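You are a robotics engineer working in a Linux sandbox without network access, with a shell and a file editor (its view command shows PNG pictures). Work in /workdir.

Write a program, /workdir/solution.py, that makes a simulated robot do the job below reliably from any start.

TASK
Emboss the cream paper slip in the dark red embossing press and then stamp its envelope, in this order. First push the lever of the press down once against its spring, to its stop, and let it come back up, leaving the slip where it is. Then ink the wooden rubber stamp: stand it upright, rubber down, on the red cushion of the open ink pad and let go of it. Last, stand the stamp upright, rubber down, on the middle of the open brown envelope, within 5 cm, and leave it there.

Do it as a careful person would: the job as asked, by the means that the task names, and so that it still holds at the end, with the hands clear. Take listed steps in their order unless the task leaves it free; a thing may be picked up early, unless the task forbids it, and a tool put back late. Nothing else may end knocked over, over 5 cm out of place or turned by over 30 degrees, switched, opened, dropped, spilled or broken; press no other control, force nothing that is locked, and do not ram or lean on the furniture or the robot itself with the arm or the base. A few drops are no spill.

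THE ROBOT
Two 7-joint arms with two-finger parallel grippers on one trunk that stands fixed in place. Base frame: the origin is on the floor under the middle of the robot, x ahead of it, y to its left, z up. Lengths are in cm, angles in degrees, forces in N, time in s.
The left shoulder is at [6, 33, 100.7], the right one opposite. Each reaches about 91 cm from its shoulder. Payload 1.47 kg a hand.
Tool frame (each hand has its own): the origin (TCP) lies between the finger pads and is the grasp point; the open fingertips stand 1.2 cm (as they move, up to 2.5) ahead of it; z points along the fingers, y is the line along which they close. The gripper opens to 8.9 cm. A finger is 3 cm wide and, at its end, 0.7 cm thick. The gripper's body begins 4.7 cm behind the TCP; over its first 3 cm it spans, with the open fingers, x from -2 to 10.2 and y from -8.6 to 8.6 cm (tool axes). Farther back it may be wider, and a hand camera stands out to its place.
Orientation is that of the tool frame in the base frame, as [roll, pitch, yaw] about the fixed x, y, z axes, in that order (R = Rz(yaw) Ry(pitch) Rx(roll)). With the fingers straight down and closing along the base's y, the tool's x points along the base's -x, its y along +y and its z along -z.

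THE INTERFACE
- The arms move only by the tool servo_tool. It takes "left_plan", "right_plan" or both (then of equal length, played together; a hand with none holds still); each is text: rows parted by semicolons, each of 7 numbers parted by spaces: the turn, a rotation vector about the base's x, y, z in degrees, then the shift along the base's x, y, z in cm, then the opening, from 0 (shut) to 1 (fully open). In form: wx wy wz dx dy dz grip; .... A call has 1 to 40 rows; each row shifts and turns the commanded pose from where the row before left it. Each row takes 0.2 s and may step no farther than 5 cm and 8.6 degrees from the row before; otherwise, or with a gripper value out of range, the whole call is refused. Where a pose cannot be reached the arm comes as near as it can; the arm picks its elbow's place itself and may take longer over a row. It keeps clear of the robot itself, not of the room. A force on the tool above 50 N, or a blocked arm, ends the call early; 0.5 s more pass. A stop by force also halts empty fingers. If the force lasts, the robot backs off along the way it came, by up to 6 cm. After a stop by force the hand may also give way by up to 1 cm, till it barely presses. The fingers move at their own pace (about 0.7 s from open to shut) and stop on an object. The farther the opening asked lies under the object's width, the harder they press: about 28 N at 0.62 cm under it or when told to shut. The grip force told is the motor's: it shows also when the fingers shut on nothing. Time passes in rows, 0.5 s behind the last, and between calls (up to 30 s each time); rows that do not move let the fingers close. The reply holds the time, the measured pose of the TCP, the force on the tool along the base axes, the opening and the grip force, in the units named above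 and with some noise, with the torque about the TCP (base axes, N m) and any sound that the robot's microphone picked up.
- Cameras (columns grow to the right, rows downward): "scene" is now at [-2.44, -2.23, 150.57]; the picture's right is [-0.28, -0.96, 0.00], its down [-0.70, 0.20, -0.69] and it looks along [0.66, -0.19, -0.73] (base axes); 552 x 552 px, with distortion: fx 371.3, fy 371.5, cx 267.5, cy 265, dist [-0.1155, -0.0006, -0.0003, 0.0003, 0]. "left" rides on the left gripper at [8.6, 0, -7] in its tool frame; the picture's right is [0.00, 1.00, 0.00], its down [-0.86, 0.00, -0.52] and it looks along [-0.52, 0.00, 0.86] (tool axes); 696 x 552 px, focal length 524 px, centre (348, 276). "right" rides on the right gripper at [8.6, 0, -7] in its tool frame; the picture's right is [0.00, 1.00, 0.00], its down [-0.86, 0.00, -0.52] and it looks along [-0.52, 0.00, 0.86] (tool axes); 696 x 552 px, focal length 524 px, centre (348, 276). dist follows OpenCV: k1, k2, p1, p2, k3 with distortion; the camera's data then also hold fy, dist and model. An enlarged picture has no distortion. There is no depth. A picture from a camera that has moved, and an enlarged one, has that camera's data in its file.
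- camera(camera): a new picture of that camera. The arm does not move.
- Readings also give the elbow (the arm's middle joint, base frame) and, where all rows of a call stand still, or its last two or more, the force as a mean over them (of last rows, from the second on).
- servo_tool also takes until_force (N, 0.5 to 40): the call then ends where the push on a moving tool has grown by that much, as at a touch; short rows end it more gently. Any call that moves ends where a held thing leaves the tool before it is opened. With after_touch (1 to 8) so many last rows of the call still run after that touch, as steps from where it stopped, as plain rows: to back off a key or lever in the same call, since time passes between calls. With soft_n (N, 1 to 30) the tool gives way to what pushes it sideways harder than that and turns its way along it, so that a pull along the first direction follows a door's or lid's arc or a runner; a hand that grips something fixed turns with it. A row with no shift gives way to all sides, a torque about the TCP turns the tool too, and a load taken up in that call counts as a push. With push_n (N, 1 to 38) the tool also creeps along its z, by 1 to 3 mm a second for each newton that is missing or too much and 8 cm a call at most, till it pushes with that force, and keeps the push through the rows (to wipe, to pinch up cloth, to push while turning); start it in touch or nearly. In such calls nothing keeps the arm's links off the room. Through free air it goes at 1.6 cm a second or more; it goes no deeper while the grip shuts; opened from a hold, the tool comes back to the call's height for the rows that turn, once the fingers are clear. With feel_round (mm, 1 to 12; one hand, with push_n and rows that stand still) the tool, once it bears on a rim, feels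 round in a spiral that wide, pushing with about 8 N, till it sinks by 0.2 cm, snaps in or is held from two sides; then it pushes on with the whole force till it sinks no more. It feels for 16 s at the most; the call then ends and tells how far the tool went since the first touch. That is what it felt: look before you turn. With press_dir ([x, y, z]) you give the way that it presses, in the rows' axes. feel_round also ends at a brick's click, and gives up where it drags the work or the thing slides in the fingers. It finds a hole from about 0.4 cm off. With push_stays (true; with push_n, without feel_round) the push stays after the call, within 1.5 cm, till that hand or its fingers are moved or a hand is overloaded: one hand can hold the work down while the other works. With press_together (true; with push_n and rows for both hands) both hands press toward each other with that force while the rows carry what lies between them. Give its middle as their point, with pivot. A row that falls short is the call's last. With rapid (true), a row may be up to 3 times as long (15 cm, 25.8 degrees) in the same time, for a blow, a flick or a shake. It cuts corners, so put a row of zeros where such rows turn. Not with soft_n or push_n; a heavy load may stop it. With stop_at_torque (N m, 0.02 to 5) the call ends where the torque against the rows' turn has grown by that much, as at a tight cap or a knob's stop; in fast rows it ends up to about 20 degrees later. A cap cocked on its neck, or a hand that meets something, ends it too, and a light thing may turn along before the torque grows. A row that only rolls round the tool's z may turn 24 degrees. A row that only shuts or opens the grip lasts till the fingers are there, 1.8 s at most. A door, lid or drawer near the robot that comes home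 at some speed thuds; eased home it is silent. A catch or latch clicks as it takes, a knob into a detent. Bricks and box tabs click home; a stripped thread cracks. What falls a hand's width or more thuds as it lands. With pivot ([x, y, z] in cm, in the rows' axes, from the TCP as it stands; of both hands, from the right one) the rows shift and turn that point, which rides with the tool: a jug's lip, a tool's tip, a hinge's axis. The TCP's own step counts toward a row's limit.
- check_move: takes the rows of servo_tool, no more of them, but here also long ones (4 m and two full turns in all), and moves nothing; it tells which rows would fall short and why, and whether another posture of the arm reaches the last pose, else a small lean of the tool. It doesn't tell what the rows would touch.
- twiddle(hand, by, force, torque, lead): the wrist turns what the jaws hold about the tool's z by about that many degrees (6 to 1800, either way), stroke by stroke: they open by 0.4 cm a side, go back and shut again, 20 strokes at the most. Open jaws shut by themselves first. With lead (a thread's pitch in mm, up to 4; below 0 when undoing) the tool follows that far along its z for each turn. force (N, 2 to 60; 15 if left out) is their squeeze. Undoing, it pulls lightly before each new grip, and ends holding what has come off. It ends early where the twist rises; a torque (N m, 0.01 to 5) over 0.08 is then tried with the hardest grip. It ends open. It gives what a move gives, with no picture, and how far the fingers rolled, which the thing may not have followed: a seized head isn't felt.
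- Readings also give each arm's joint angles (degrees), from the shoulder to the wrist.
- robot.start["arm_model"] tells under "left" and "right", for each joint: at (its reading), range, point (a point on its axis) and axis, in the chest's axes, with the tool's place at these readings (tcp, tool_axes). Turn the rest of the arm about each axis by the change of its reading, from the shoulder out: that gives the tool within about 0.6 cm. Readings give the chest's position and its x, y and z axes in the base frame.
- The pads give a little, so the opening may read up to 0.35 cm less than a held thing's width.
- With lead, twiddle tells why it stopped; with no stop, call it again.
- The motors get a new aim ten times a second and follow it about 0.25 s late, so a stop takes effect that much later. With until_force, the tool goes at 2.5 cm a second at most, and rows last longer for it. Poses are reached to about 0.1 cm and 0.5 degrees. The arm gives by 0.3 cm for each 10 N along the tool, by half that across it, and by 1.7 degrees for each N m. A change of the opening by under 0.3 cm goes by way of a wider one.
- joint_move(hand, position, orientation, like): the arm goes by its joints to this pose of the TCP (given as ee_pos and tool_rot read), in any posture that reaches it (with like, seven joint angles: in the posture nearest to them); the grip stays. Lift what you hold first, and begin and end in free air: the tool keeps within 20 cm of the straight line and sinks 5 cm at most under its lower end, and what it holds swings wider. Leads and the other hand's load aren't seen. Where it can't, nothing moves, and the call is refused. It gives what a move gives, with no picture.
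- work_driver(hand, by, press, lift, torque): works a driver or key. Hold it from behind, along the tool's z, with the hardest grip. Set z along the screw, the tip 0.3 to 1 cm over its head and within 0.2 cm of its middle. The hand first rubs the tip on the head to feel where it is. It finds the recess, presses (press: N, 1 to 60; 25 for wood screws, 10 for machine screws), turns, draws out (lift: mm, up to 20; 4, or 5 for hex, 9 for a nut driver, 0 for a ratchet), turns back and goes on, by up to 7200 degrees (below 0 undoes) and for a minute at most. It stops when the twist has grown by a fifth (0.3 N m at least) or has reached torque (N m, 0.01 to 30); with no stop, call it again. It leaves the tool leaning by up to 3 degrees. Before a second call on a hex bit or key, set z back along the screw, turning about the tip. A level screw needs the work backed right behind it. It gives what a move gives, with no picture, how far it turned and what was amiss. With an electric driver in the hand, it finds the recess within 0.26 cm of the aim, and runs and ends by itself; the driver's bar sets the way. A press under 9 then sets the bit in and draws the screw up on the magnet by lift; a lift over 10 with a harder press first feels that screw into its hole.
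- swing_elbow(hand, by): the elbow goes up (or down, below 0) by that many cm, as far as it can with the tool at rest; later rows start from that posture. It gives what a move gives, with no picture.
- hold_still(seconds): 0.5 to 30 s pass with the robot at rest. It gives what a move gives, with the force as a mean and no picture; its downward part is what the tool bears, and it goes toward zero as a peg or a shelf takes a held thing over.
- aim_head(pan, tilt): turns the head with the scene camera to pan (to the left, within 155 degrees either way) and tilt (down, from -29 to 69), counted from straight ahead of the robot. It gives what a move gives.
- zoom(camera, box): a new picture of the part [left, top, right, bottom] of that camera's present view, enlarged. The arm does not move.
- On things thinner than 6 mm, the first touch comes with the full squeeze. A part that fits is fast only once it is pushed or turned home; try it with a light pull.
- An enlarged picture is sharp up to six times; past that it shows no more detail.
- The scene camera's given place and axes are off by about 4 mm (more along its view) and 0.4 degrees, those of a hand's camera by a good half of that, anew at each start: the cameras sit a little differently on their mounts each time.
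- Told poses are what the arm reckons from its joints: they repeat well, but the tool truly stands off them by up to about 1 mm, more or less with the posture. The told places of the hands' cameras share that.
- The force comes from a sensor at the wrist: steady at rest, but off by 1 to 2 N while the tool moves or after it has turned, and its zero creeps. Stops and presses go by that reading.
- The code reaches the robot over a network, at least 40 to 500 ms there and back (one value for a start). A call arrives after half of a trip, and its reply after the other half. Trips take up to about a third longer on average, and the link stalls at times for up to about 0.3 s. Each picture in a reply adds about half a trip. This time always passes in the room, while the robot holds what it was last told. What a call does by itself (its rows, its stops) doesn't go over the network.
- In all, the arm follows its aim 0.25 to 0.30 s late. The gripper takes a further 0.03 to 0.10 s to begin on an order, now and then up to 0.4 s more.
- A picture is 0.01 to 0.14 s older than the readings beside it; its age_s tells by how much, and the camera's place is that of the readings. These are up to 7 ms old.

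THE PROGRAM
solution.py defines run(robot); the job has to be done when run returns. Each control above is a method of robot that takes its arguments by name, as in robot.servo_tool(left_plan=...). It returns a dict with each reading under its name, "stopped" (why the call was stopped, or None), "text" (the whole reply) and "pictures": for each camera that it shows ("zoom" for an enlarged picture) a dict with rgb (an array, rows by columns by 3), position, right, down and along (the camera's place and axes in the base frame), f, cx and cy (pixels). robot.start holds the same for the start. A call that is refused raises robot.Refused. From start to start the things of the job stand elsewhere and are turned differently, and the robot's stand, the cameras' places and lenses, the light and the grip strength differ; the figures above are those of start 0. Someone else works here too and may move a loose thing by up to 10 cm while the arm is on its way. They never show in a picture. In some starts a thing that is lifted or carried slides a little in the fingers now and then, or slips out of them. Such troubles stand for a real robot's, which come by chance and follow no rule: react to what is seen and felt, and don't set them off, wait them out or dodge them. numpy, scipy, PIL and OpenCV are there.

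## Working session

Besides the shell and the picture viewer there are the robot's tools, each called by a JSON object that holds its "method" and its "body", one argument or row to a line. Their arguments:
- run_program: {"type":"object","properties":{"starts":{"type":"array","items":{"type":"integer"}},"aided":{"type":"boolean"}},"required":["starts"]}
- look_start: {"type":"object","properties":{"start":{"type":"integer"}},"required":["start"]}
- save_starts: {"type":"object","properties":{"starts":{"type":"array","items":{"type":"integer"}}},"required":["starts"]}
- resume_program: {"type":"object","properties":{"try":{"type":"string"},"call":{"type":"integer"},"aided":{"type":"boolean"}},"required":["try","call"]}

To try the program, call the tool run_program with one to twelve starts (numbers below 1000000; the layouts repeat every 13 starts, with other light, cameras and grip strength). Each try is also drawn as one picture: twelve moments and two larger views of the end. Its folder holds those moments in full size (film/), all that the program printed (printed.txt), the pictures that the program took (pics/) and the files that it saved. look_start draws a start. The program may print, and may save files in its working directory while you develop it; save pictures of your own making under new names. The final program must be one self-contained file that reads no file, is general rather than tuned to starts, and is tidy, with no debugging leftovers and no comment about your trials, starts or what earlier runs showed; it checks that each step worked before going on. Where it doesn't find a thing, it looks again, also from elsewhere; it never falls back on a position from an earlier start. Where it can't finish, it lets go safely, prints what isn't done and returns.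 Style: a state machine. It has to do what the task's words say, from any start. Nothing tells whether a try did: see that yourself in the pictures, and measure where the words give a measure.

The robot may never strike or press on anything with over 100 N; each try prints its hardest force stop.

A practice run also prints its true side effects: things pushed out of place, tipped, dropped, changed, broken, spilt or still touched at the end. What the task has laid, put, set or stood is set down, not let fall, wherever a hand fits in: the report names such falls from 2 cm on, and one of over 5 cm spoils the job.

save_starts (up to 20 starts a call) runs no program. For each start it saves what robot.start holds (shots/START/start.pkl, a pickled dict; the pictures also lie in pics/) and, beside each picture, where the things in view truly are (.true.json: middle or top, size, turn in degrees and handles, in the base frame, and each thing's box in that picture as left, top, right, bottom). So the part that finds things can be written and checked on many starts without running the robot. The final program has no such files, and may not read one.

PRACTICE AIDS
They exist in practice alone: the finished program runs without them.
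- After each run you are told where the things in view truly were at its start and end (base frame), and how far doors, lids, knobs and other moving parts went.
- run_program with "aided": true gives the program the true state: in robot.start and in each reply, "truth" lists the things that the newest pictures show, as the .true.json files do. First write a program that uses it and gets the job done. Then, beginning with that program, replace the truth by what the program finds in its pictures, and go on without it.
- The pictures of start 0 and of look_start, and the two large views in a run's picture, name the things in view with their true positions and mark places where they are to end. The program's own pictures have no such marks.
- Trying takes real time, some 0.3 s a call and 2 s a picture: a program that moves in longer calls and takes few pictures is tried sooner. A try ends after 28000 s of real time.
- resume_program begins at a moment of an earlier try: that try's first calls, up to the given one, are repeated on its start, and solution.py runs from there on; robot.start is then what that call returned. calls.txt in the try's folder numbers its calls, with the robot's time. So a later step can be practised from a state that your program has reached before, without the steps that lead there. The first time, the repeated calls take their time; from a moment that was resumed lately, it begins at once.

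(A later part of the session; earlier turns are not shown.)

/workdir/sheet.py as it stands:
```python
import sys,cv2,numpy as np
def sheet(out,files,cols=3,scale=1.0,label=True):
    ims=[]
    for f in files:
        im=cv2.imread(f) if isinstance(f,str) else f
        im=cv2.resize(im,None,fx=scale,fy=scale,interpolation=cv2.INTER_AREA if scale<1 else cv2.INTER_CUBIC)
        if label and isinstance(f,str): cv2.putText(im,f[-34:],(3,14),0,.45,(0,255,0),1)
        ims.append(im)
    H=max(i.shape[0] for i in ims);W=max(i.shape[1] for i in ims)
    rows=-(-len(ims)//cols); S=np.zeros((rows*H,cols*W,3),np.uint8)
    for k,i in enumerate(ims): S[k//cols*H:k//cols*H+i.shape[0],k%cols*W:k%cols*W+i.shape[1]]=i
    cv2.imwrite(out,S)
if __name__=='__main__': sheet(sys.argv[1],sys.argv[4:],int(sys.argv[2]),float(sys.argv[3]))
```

View /workdir/v/a.png

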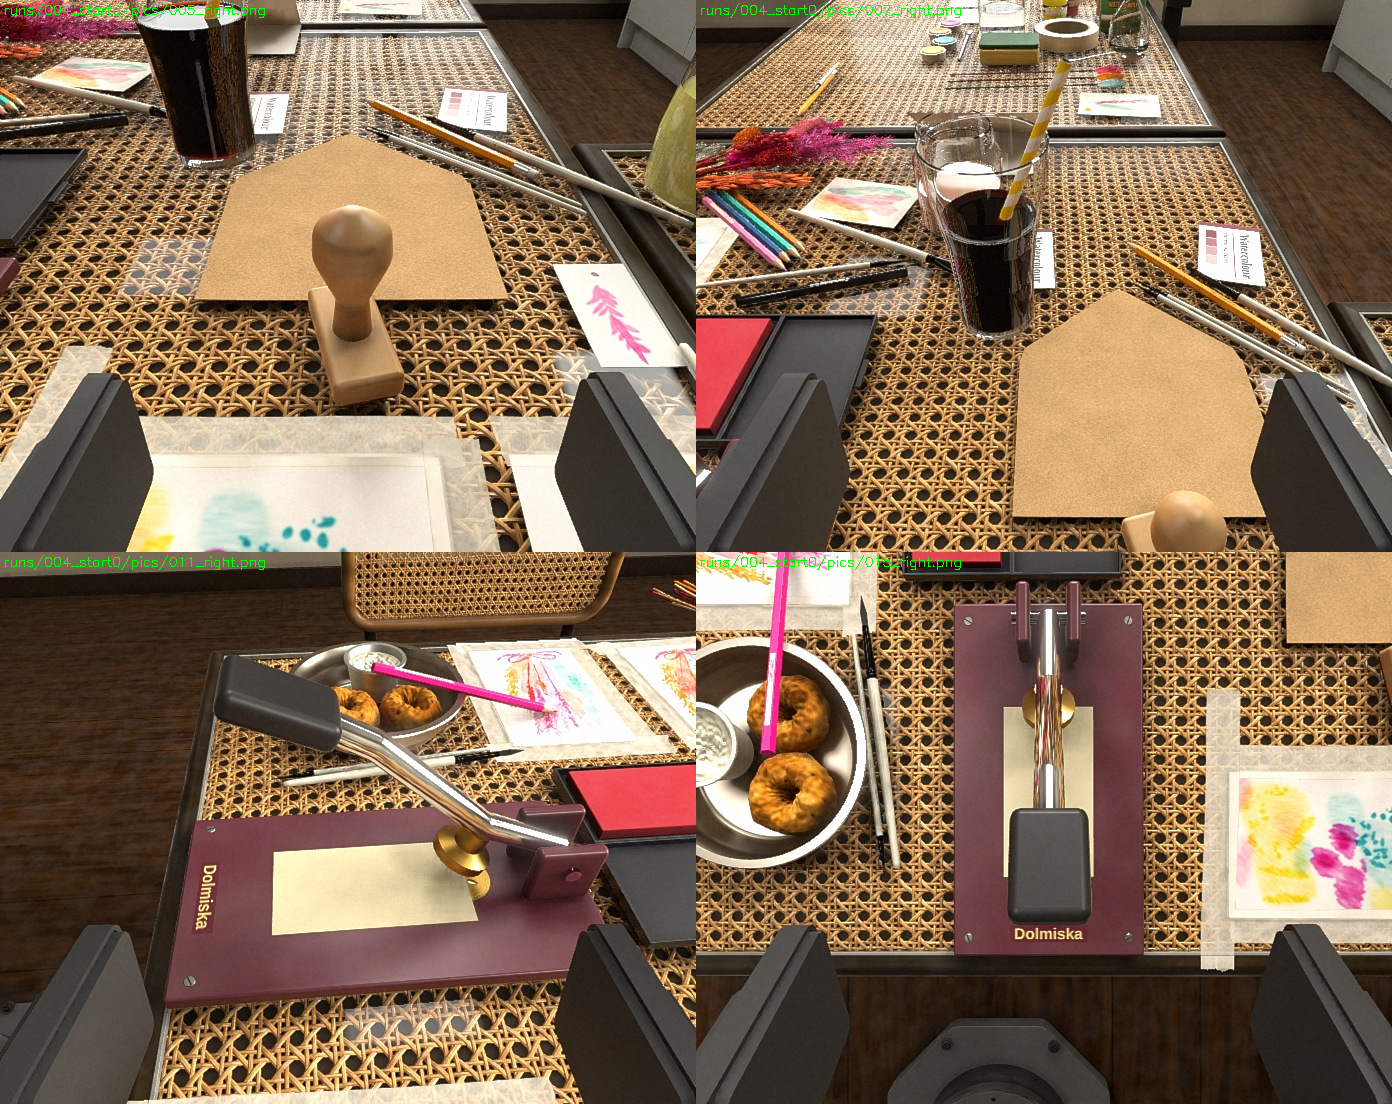

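```bash
cd /workdir; cat > exp_head.py <<'E'
import numpy as np, pickle
from scipy.spatial.transform import Rotation as Ro
def ori(az,tilt):
    return (Ro.from_euler('z',az,degrees=True)*Ro.from_euler('y',-tilt,degrees=True)*Ro.from_euler('x',180,degrees=True))
def run(robot):
    st={'r':robot.start}
    def T(r,n): return next((t for t in r['truth'] if t['name']==n),{})
    def go(p,R,g=1,step=4,hold=0,**k):
        r=st['r']; p0=st.get('p',np.array(r['right_ee_pos'])); R0=st.get('R',Ro.from_euler('xyz',r['right_tool_rot'],degrees=True))
        w=(R*R0.inv()).as_rotvec(degrees=True); d=np.array(p)-p0
        n=int(max(1,np.ceil(np.linalg.norm(d)/step),np.ceil(np.linalg.norm(w)/8)))
        row=' '.join(f'{v:.4f}' for v in [*(w/n),*(d/n),g])
        st['r']=r=robot.servo_tool(right_plan=';'.join([row]*n+[f'0 0 0 0 0 0 {g}']*hold),**k)
        st['p']=np.array(p,float);st['R']=R
        if r['stopped']: st.pop('p')
        s=T(r,'rubber stamp')
        print(r['time'],np.round(p,2),r['right_ee_pos'],r.get('right_mean force',r['right_contact_force']),r['right_gripper_width'],r['right_grasp_force'],r['stopped'],T(r,'embosser lever').get('now'),s.get('centre'),s.get('yaw'),s.get('tilt'),np.round(r['right_joint angles']).astype(int),[(k,v) for k,v in r.items() if k not in robot.start and 'allow' not in k and 'mean' not in k]);return r
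    def cam(c='right'):
        r=robot.camera(camera=c); return r
    d=(np.array([36,36,112])-robot.start['left_ee_pos'])/10
    robot.servo_tool(left_plan=';'.join([f'0 0 0 {d[0]} {d[1]} {d[2]} 1']*10))
    st['r']=r=robot.joint_move(hand='right',position=[55,-25,108],orientation=list(ori(9,25).as_euler('xyz',degrees=True)),like=[9,-15,0,123,0,47,0])
E
cat exp_head.py - > solution.py <<'E'
    go([58,-10,100],ori(0,31)); cam()
    R=ori(0,0)
    go([60.5,-10,94],R,0,hold=3); cam()
    for z in (92.5,92,91.5,91): go([60.5,-10,z],R,0,hold=2)
    piv=np.array([74.5,-10,78.6]); rad=17.44
    for a in np.arange(36.6-2,4,-2):
        r=go(piv+[-rad*np.cos(np.radians(a)),0,rad*np.sin(np.radians(a))+2],R,0,hold=2,step=.3)
        if r['stopped'] or np.linalg.norm(r['right_contact_force'])>28: break
    cam();robot.zoom(camera='scene',box=[170,200,310,340])
    go([60.5,-10,94],R,0,step=1)
    go([62,-20,100],ori(10,30));
    R=ori(10,38)
    go([66,-34,92],R);cam()
    k=np.array([70.8,-34,81.1]); z=R.apply([0,0,1])
    go(k-5*z,R,.75);cam()
    go(k,R,.75,step=1);cam()
    go(k,R,0);cam()
    go(k+[0,0,3],R,0,step=1,hold=3);cam()
    go([78,-22,84.1],ori(10,38),0,step=2,hold=3);cam()
    R=ori(0,38)
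    go([84,-15,84.1],R,0,step=2,hold=3);cam()
    go([84,-4,84.1],R,0,step=2,hold=3);cam();robot.zoom(camera='scene',box=[150,180,330,360])
    r=go([84,-4,81],R,0,step=.2,until_force=3)
    p=np.array(r['right_ee_pos'])
    go(p,R,0,hold=3)
    go(p,R,.75);z=R.apply([0,0,1])
    go(p+[0,0,6],R,.75,step=1);cam()
    go(p+[-6,0,12],R,1);cam()
E
```

```text
(no output)
```

{"method": "run_program", "body": {
  "starts": [0],
  "aided": true
}}

```text
start 0: the program ran to its end; ended at 77 s after 52 calls; force stops 0; side effects: none; picture: runs/005_start0/film.png
truly, at the start (base frame, cm): embosser lever middle [64.9, -10.0, 84.6], turned to -24.0 degrees (shut -24.0, open 1.0); rubber stamp middle [70.8, -34.0, 78.9], turned 14.0 degrees; ink pad middle [84.0, -4.0, 75.6], turned 180.0 degrees; open kraft envelope middle [83.8, -34.0, 75.0], turned 180.0 degrees; lentil doughnut middle [64.0, 6.4, 76.7]; steel bowl middle [66.5, 8.3, 76.6], turned 180.0 degrees; chutney cup middle [66.9, 11.3, 77.1], turned 180.0 degrees; cream paper scrap middle [64.2, -10.0, 76.2], turned 180.0 degrees; size double zero fine brush middle [66.8, 2.0, 75.2], turned -173.0 degrees; lentil doughnut middle [69.1, 6.6, 76.6]; size seven round brush middle [68.3, 1.3, 75.3], turned 8.0 degrees; card embosser middle [65.0, -10.0, 77.5], turned -90.0 degrees; magenta pencil middle [74.0, 6.7, 78.0], turned 7.0 degrees; right tape on the garden painting middle [55.2, -29.6, 75.0], turned -91.0 degrees; bottom tape on the garden painting middle [61.7, -21.5, 75.1], turned 178.0 degrees; right tape on the yellow painting middle [55.4, -44.6, 75.0], turned -90.0 degrees
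truly, at the end (base frame, cm): embosser lever middle [64.9, -10.0, 84.6], turned to -24.0 degrees (shut -24.0, open 1.0); rubber stamp middle [84.0, -4.0, 80.0], turned 4.0 degrees; ink pad middle [84.0, -4.0, 75.6], turned 180.0 degrees; open kraft envelope middle [83.8, -34.0, 75.0], turned 180.0 degrees; magenta pencil middle [74.0, 6.7, 78.0], turned 7.0 degrees; top tape on the unfinished painting middle [82.1, 2.7, 75.1], turned 180.0 degrees; ink pad lid middle [84.0, -11.3, 75.3], turned to 180.0 degrees (shut 0.0, open 180.0); size seven round brush middle [68.3, 1.3, 75.3], turned 8.0 degrees; lentil doughnut middle [69.1, 6.6, 76.6]; card embosser middle [65.0, -10.0, 77.5], turned -90.0 degrees; size double zero fine brush middle [66.8, 2.0, 75.2], turned -173.0 degrees; pen cap middle [91.7, -5.3, 75.5], turned 102.0 degrees; cream paper scrap middle [64.2, -10.0, 76.2], turned 180.0 degrees; right tape on the unfinished painting middle [76.4, 11.3, 75.0], turned -90.0 degrees; unfinished bouquet painting middle [81.9, 10.9, 75.0], turned 179.0 degrees; lentil doughnut middle [64.0, 6.4, 76.7]
truly, parts that move: embosser lever turns from -24 (shut) to 1 (open) degrees: -24 at the start, -24 to -0.2 on the way, -24 at the end; ink pad lid turns from 0 (shut) to 180 (open) degrees: 180 at the start, 180 to 180 on the way, 180 at the end
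9  51  30] []
45.4 [ 60.5 -10.   94. ] [60.46, -9.97, 94.02] [-0.4, 0.0, -0.3] 0.0 22.9 None -24.0 [70.8, -34.0, 78.9] 14.0 0 [10 25 16 89 -7 66 27] []
47.7 [ 62 -20 100] [62.02, -19.91, 99.94] [-0.5, 0.1, 0.0] 8.87 0.1 None -24.0 [70.8, -34.0, 78.9] 14.0 0 [  0   1  13 123  -4  26   6] []
49.5 [ 66 -34  92] [66.04, -33.96, 91.96] [-0.3, -0.8, -0.2] 8.87 0.1 None -24.0 [70.8, -34.0, 78.9] 14.0 0 [-18  13  20 127  31   5 -40] []
51.7 [ 67.77 -34.53  85.04] [67.76, -34.49, 85.01] [-0.2, 0.1, 0.2] 6.67 0.1 None -24.0 [70.8, -34.0, 78.9] 14.0 0 [-23  26  26 123  33  -5 -47] []
53.8 [ 70.8 -34.   81.1] [70.85, -33.98, 81.08] [-0.6, -0.2, -0.2] 6.67 0.1 None -24.0 [70.8, -34.0, 78.9] 14.0 0 [-19  35  23 116  31  -8 -46] []
55.4 [ 70.8 -34.   81.1] [70.76, -33.95, 81.06] [-0.45, 0.07, 0.17] 3.04 27.8 None -24.0 [70.8, -34.0, 78.9] 14.0 0 [-19  35  23 116  31  -8 -46] []
57.6 [ 70.8 -34.   84.1] [70.77, -33.94, 84.07] [-0.35, -0.16, -0.45] 3.04 27.8 None -24.0 [70.8, -34.0, 81.9] 14.0 0 [-17  30  20 117  31  -4 -44] []
60.6 [ 78.  -22.   84.1] [77.99, -21.99, 84.06] [-0.28, 0.01, -0.58] 3.04 27.5 None -24.0 [78.0, -22.0, 81.9] 14.0 0 [ 16  42  -5  96  27   4 -24] []
63.2 [ 84.  -15.   84.1] [83.99, -14.99, 84.12] [-0.45, 0.16, -0.43] 3.04 28.4 None -24.0 [84.0, -15.0, 82.0] 4.0 0 [ 32  59 -27  71  24  19   4] []
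66.0 [84.  -4.  84.1] [83.95, -3.98, 84.07] [-0.12, 0.2, -0.78] 3.04 27.8 None -24.0 [84.0, -4.0, 82.0] 4.0 0 [ 38  70 -33  51  20  29  20] []
70.0 [84 -4 81] [84.02, -3.96, 82.17] [0.0, 0.0, 1.1] 3.04 28.3 stopped in row 13 (right hand): the force on the tool changed by as much as was asked; the commanded pose now lies on the row's line, as far along as the tool got -24.0 [84.0, -4.0, 80.1] 4.0 0 [ 38  72 -32  51  20  28  21] [('stopped in row 13 (right hand)', "the force on the tool changed by as much as was asked; the commanded pose now lies on the row's line, as far along as the tool got")]
71.5 [84.02 -3.96 82.17] [84.02, -3.96, 82.18] [-0.14, 0.0, 1.02] 3.04 27.8 None -24.0 [84.0, -4.0, 80.1] 4.0 0 [ 38  72 -32  51  20  28  21] []
72.8 [84.02 -3.96 82.17] [84.02, -3.96, 82.18] [0.05, 0.03, 0.56] 6.67 0.1 None -24.0 [84.0, -4.0, 80.0] 4.0 0 [ 38  72 -32  51  20  28  21] []
74.7 [84.02 -3.96 88.17] [84.02, -4.02, 88.17] [0.7, 0.4, 0.3] 6.67 0.2 None -24.0 [84.0, -4.0, 80.0] 4.0 0 [ 38  66 -33  51  19  33  20] []
76.5 [78.02 -3.96 94.17] [78.03, -4.05, 94.16] [-0.2, 0.0, 0.9] 8.87 0.0 None -24.0 [84.0, -4.0, 80.0] 4.0 0 [ 50  48 -37  76  16  28  19] []
```

```bash
cd /workdir; cat runs/005_start0/printed.txt | cut -c1-300 | head -22; python3 sheet.py v/a.png 4 .6 $(ls runs/005_start0/pics/*.png | sed -n 5,30p)
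```

```text
8.8 [ 58 -10 100] [57.94, -10.03, 99.98] [-0.3, -0.1, 0.4] 8.87 0.1 None -24.0 [70.8, -34.0, 78.9] 14.0 0 [ 11   1  16 122 -26  32  46] []
12.0 [ 60.5 -10.   94. ] [60.48, -9.94, 94.03] [-0.39, -0.17, 0.33] 0.0 22.6 None -24.0 [70.8, -34.0, 78.9] 14.0 0 [10 25 16 89 -8 66 28] []
13.6 [ 60.5 -10.   92.5] [60.43, -10.01, 92.5] [-0.19, -0.09, 0.33] 0.0 22.3 None -24.0 [70.8, -34.0, 78.9] 14.0 0 [10 26 16 91 -8 64 28] []
14.9 [ 60.5 -10.   92. ] [60.46, -9.99, 92.06] [-0.19, -0.1, 0.64] 0.0 22.2 None -24.0 [70.8, -34.0, 78.9] 14.0 0 [10 26 16 91 -8 64 28] []
16.2 [ 60.5 -10.   91.5] [60.42, -9.96, 91.52] [-0.35, -0.24, 0.67] 0.0 21.3 None -22.4 [70.8, -34.0, 78.9] 14.0 0 [10 26 16 92 -8 63 28] []
17.5 [ 60.5 -10.   91. ] [60.44, -9.96, 91.0] [-0.33, -0.35, 0.69] 0.0 22.4 None -20.9 [70.8, -34.0, 78.9] 14.0 0 [10 26 16 92 -8 62 28] []
19.3 [ 60.14 -10.    90.5 ] [60.07, -9.94, 90.55] [-0.11, -0.31, 0.72] 0.0 21.5 None -19.1 [70.8, -34.0, 78.9] 14.0 0 [10 26 16 94 -8 61 28] []
21.0 [ 59.81 -10.    90.  ] [59.72, -9.98, 89.99] [0.02, -0.29, 0.71] 0.0 22.0 None -17.1 [70.8, -34.0, 78.9] 14.0 0 [10 26 16 95 -8 60 28] []
22.7 [ 59.49 -10.    89.48] [59.4, -9.94, 89.5] [0.15, -0.25, 0.66] 0.0 22.1 None -15.4 [70.8, -34.0, 78.9] 14.0 0 [10 26 16 96 -8 59 28] []
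24.4 [ 59.19 -10.    88.95] [59.12, -9.97, 89.0] [0.24, -0.56, 0.55] 0.0 22.1 None -13.6 [70.8, -34.0, 78.9] 14.0 0 [10 25 16 97 -8 58 29] []
26.1 [ 58.91 -10.    88.41] [58.83, -9.98, 88.42] [-0.05, -0.41, 1.03] 0.0 22.4 None -11.6 [70.8, -34.0, 78.9] 14.0 0 [10 25 16 98 -8 57 29] []
27.9 [ 58.64 -10.    87.86] [58.6, -9.93, 87.87] [0.18, -0.62, 0.66] 0.0 21.8 None -9.9 [70.8, -34.0, 78.9] 14.0 0 [10 25 16 99 -8 56 29] []
29.6 [ 58.4 -10.   87.3] [58.3, -9.95, 87.3] [-0.43, -0.27, 1.42] 0.0 22.0 None -7.9 [70.8, -34.0, 78.9] 14.0 0 [ 10  25  16 100  -8  55  29] []
31.3 [ 58.18 -10.    86.74] [58.11, -10.01, 86.75] [0.2, 0.32, 1.03] 0.0 22.2 None -6.2 [70.8, -34.0, 78.9] 14.0 0 [ 10  25  16 101  -8  54  29] []
33.0 [ 57.97 -10.    86.16] [57.9, -10.02, 86.16] [0.34, -0.51, 1.12] 0.0 21.5 None -4.3 [70.8, -34.0, 78.9] 14.0 0 [ 10  25  16 102  -9  53  30] []
34.7 [ 57.79 -10.    85.58] [57.73, -9.94, 85.66] [0.43, -0.74, 1.17] 0.0 21.9 None -2.6 [70.8, -34.0, 78.9] 14.0 0 [ 10  26  16 103  -9  52  30] []
36.4 [ 57.62 -10.    85.  ] [57.54, -9.95, 85.01] [-0.51, -0.01, 1.56] 0.0 21.9 None -0.7 [70.8, -34.0, 78.9] 14.0 0 [ 10  26  16 104  -9  51  30] []
38.1 [ 57.48 -10.    84.4 ] [57.52, -9.96, 84.88] [-1.95, -1.98, 8.44] 0.0 22.0 None -0.3 [70.8, -34.0, 78.9] 14.0 0 [ 10  26  16 104  -9  51  30] []
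39.8 [ 57.36 -10.    83.81] [57.51, -9.96, 84.86] [-3.94, -2.86, 17.13] 0.0 22.2 None -0.2 [70.8, -34.0, 78.9] 14.0 0 [ 10  26  16 104  -9  51  30] []
41.5 [ 57.26 -10.    83.21] [57.51, -9.96, 84.83] [-6.78, -5.17, 26.56] 0.0 22.2 None -0.2 [70.8, -34.0, 78.9] 14.0 0 [ 10  26  16 104  -9  51  30] []
45.4 [ 60.5 -10.   94. ] [60.46, -9.97, 94.02] [-0.4, 0.0, -0.3] 0.0 22.9 None -24.0 [70.8, -34.0, 78.9] 14.0 0 [10 25 16 89 -7 66 27] []
47.7 [ 62 -20 100] [62.02, -19.91, 99.94] [-0.5, 0.1, 0.0] 8.87 0.1 None -24.0 [70.8, -34.0, 78.9] 14.0 0 [  0   1  13 123  -4  26   6] []
```

View /workdir/v/a.png

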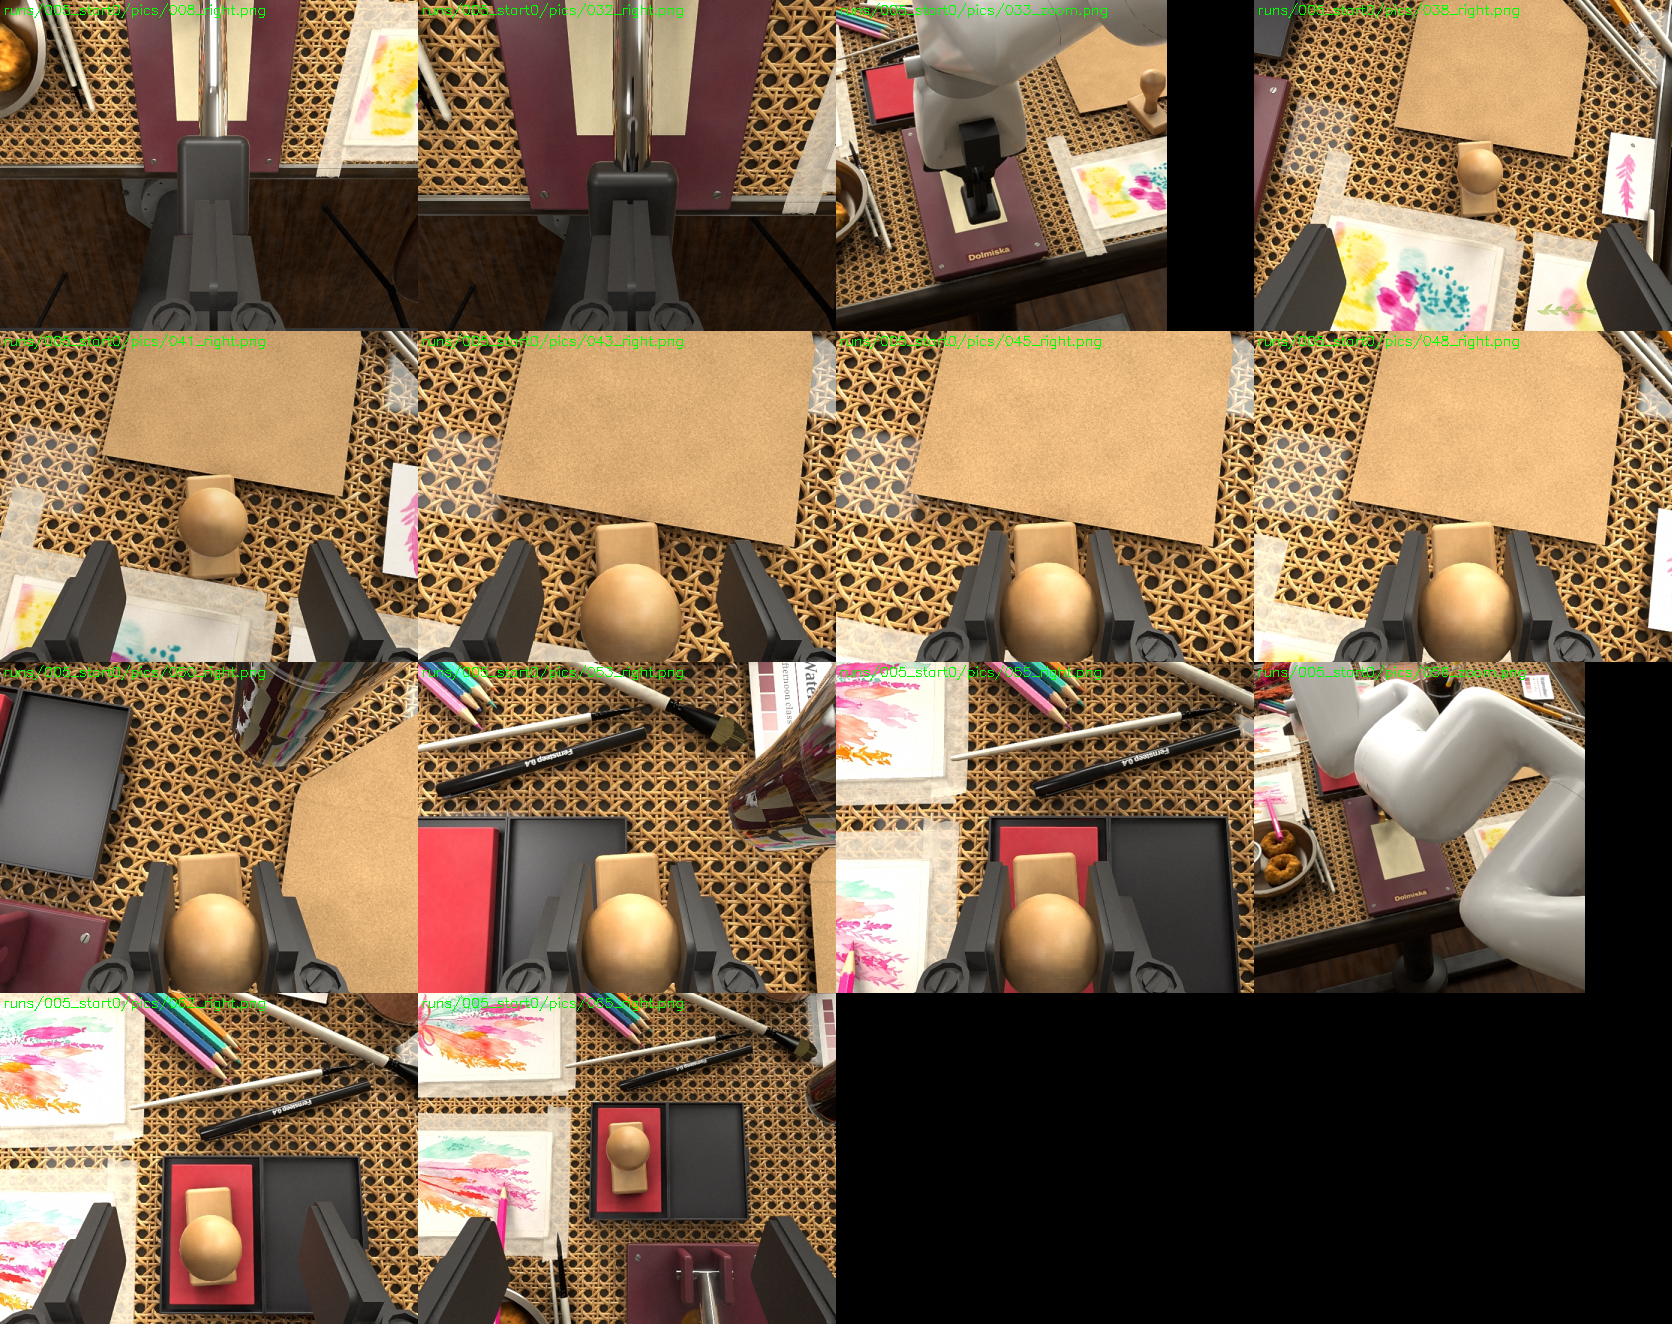

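```bash
cd /workdir; cat > solution.py <<'E'
import numpy as np, pickle
from scipy.spatial.transform import Rotation as Ro
def ori(az,tilt):
    return (Ro.from_euler('z',az,degrees=True)*Ro.from_euler('y',-tilt,degrees=True)*Ro.from_euler('x',180,degrees=True))
def run(robot):
    st={'r':robot.start}; W={}; log=[]
    def note(r):
        for t in r['truth']:
            o=W.get(t['name'])
            if o and t['name'] not in('lentil doughnut','embosser lever') and not (t['name']=='rubber stamp' and st.get('held')) and np.linalg.norm(np.array(o['centre'])-t['centre'])>.5: print('MOVED',t['name'],o['centre'],o.get('yaw'),'->',t['centre'],t.get('yaw'),t.get('tilt'),'at',st['r']['time'],st['r']['right_ee_pos'])
            W[t['name']]=t
    note(robot.start)
    def go(p,R,g=1,step=4,hold=0,**k):
        r=st['r']; p0=st.get('p',np.array(r['right_ee_pos'])); R0=st.get('R',Ro.from_euler('xyz',r['right_tool_rot'],degrees=True))
        w=(R*R0.inv()).as_rotvec(degrees=True); d=np.array(p)-p0
        n=int(max(1,np.ceil(np.linalg.norm(d)/step),np.ceil(np.linalg.norm(w)/6)))
        row=' '.join(f'{v:.4f}' for v in [*(w/n),*(d/n),g])
        st['r']=r=robot.servo_tool(right_plan=';'.join([row]*n+[f'0 0 0 0 0 0 {g}']*hold),**k)
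        st['p']=np.array(p,float);st['R']=R
        ex=[(k,v[:90]) for k,v in r.items() if k not in robot.start and 'allow' not in k and 'mean' not in k]
        if r['stopped'] or any('reach' in k for k,v in ex): st.pop('p');st.pop('R')
        note(r); s=W.get('rubber stamp',{})
        log.append(' '.join(map(str,(r['time'],r['right_ee_pos'],r.get('right_mean force',r['right_contact_force']),r['right_gripper_width'],r['right_grasp_force'],s.get('centre'),s.get('yaw'),s.get('tilt'),np.round(r['right_joint angles']).astype(int),ex))))
        if st.get('held'):
            off=np.array(s['handles'][0])-r['right_ee_pos']
            if np.linalg.norm(off-st.get('off',0))>.25 or s.get('tilt',99)>1: print('SLIP',r['time'],np.round(off,1),s.get('tilt'),s.get('yaw'),r['right_gripper_width'],ex); st['off']=off
        return r
    shots=[]
    def cam(tag):
        r=robot.camera(camera='right'); note(r); shots.append((tag,r['pictures']['right']['position'],dict(W),st['r']['right_ee_pos'],st['r']['right_gripper_width'])); return r
    def view(c,h,az=0,tilt=31,g=1):
        R=ori(az,tilt); al=R.apply([-.52,0,.854]); go(np.array(c)-al*h-R.apply([8.6,0,-7]),R,g)
    rad=lambda p:np.degrees(np.arctan2(p[1]+33,p[0]-6))
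    knob=lambda:np.array(W['rubber stamp']['handles'][0])
    def pick(az,tilt):
        R=ori(az,tilt);z=R.apply([0,0,1])
        for i in range(4):
            k=knob(); go(k-10*z+[0,0,2],R,1);cam('hover')
            if np.linalg.norm(k-knob())>.3: continue
            go(k-4*z+[0,0,1],R,.75,step=2);cam('near')
            if np.linalg.norm(k-knob())>.3: continue
            go(k,R,.75,step=1);cam('at')
            if np.linalg.norm(k-knob())<.3: break
            go(k-4*z+[0,0,2],R,.75,step=2)
        go(k,R,0); st['held']=1; st['off']=0
        go([k[0],k[1],83.8],R,0,step=1);cam('held')
    def put(p,az,tilt):
        R=ori(az,tilt);z=R.apply([0,0,1])
        go([p[0],p[1],83.8],R,0,step=2);cam('held')
        r=go([p[0],p[1],80.5],R,0,step=.2,until_force=3);p=np.array(r['right_ee_pos'])
        go(p,R,.75);st['held']=0
        go(p-4*z+[0,0,1],R,.75,step=1)
        go(p-10*z+[0,0,2],R,1);cam('placed')
    try:
        d=(np.array([36,36,112])-robot.start['left_ee_pos'])/10
        note(robot.servo_tool(left_plan=';'.join([f'0 0 0 {d[0]} {d[1]} {d[2]} 1']*10)))
        st['r']=r=robot.joint_move(hand='right',position=[58,-22,112],orientation=list(ori(0,31).as_euler('xyz',degrees=True)),like=[9,-15,0,123,0,47,0]);note(r)
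        cam('survey')
        go([69,-22,112],ori(0,31));cam('survey')
        h=np.array(W['embosser lever']['handles'][0]);piv=np.array(W['embosser lever']['pivot'])
        view([63,h[1],76],35);cam('press')
        R=ori(0,0)
        go(h+[0,0,5],R,0)
        go(h+[0,0,2.8],R,0,step=1)
        r=go(h+[-3.5,0,-5],R,0,step=.4,until_force=10);cam('pressed')
        go(h+[0,0,3.5],R,0,step=.8)
        view([63,h[1],76],35);cam('press')
        go([69,-22,108],ori(0,31));cam('survey')
        view(knob()*[1,1,0]+[0,0,75],32,az=rad(knob()),tilt=35);cam('over')
        pad=np.array(W['ink pad']['centre']); yaw=W['rubber stamp']['yaw']
        _,a,b=min((max(0,abs((yaw+b+rad(pad)-a-rad(knob())+90)%180-90)-10)*3+a*a/30+b*b/20,a,b) for a in range(-30,41,5) for b in range(-15,21,5))
        print('az',a,b)
        tilt=38
        pick(rad(knob())+a,tilt)
        pad=np.array(W['ink pad']['centre'])
        via=np.array([80.5,pad[1]-14,83.8])
        go(via,ori(rad(pad)+b,tilt),0,step=2)
        put(pad,rad(pad)+b,tilt); print('on pad',W['rubber stamp'])
        pick(rad(pad),tilt)
        go(via,ori(rad(via),tilt),0,step=2)
        e=np.array(W['open kraft envelope']['centre'])-[3,0,0]
        put(e,rad(e),tilt)
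        go([69,-22,108],ori(0,31));cam('survey')
    finally:
        pickle.dump(shots,open('shots.pkl','wb')); open('log.txt','w').write('\n'.join(log))
E
```

```text
(no output)
```

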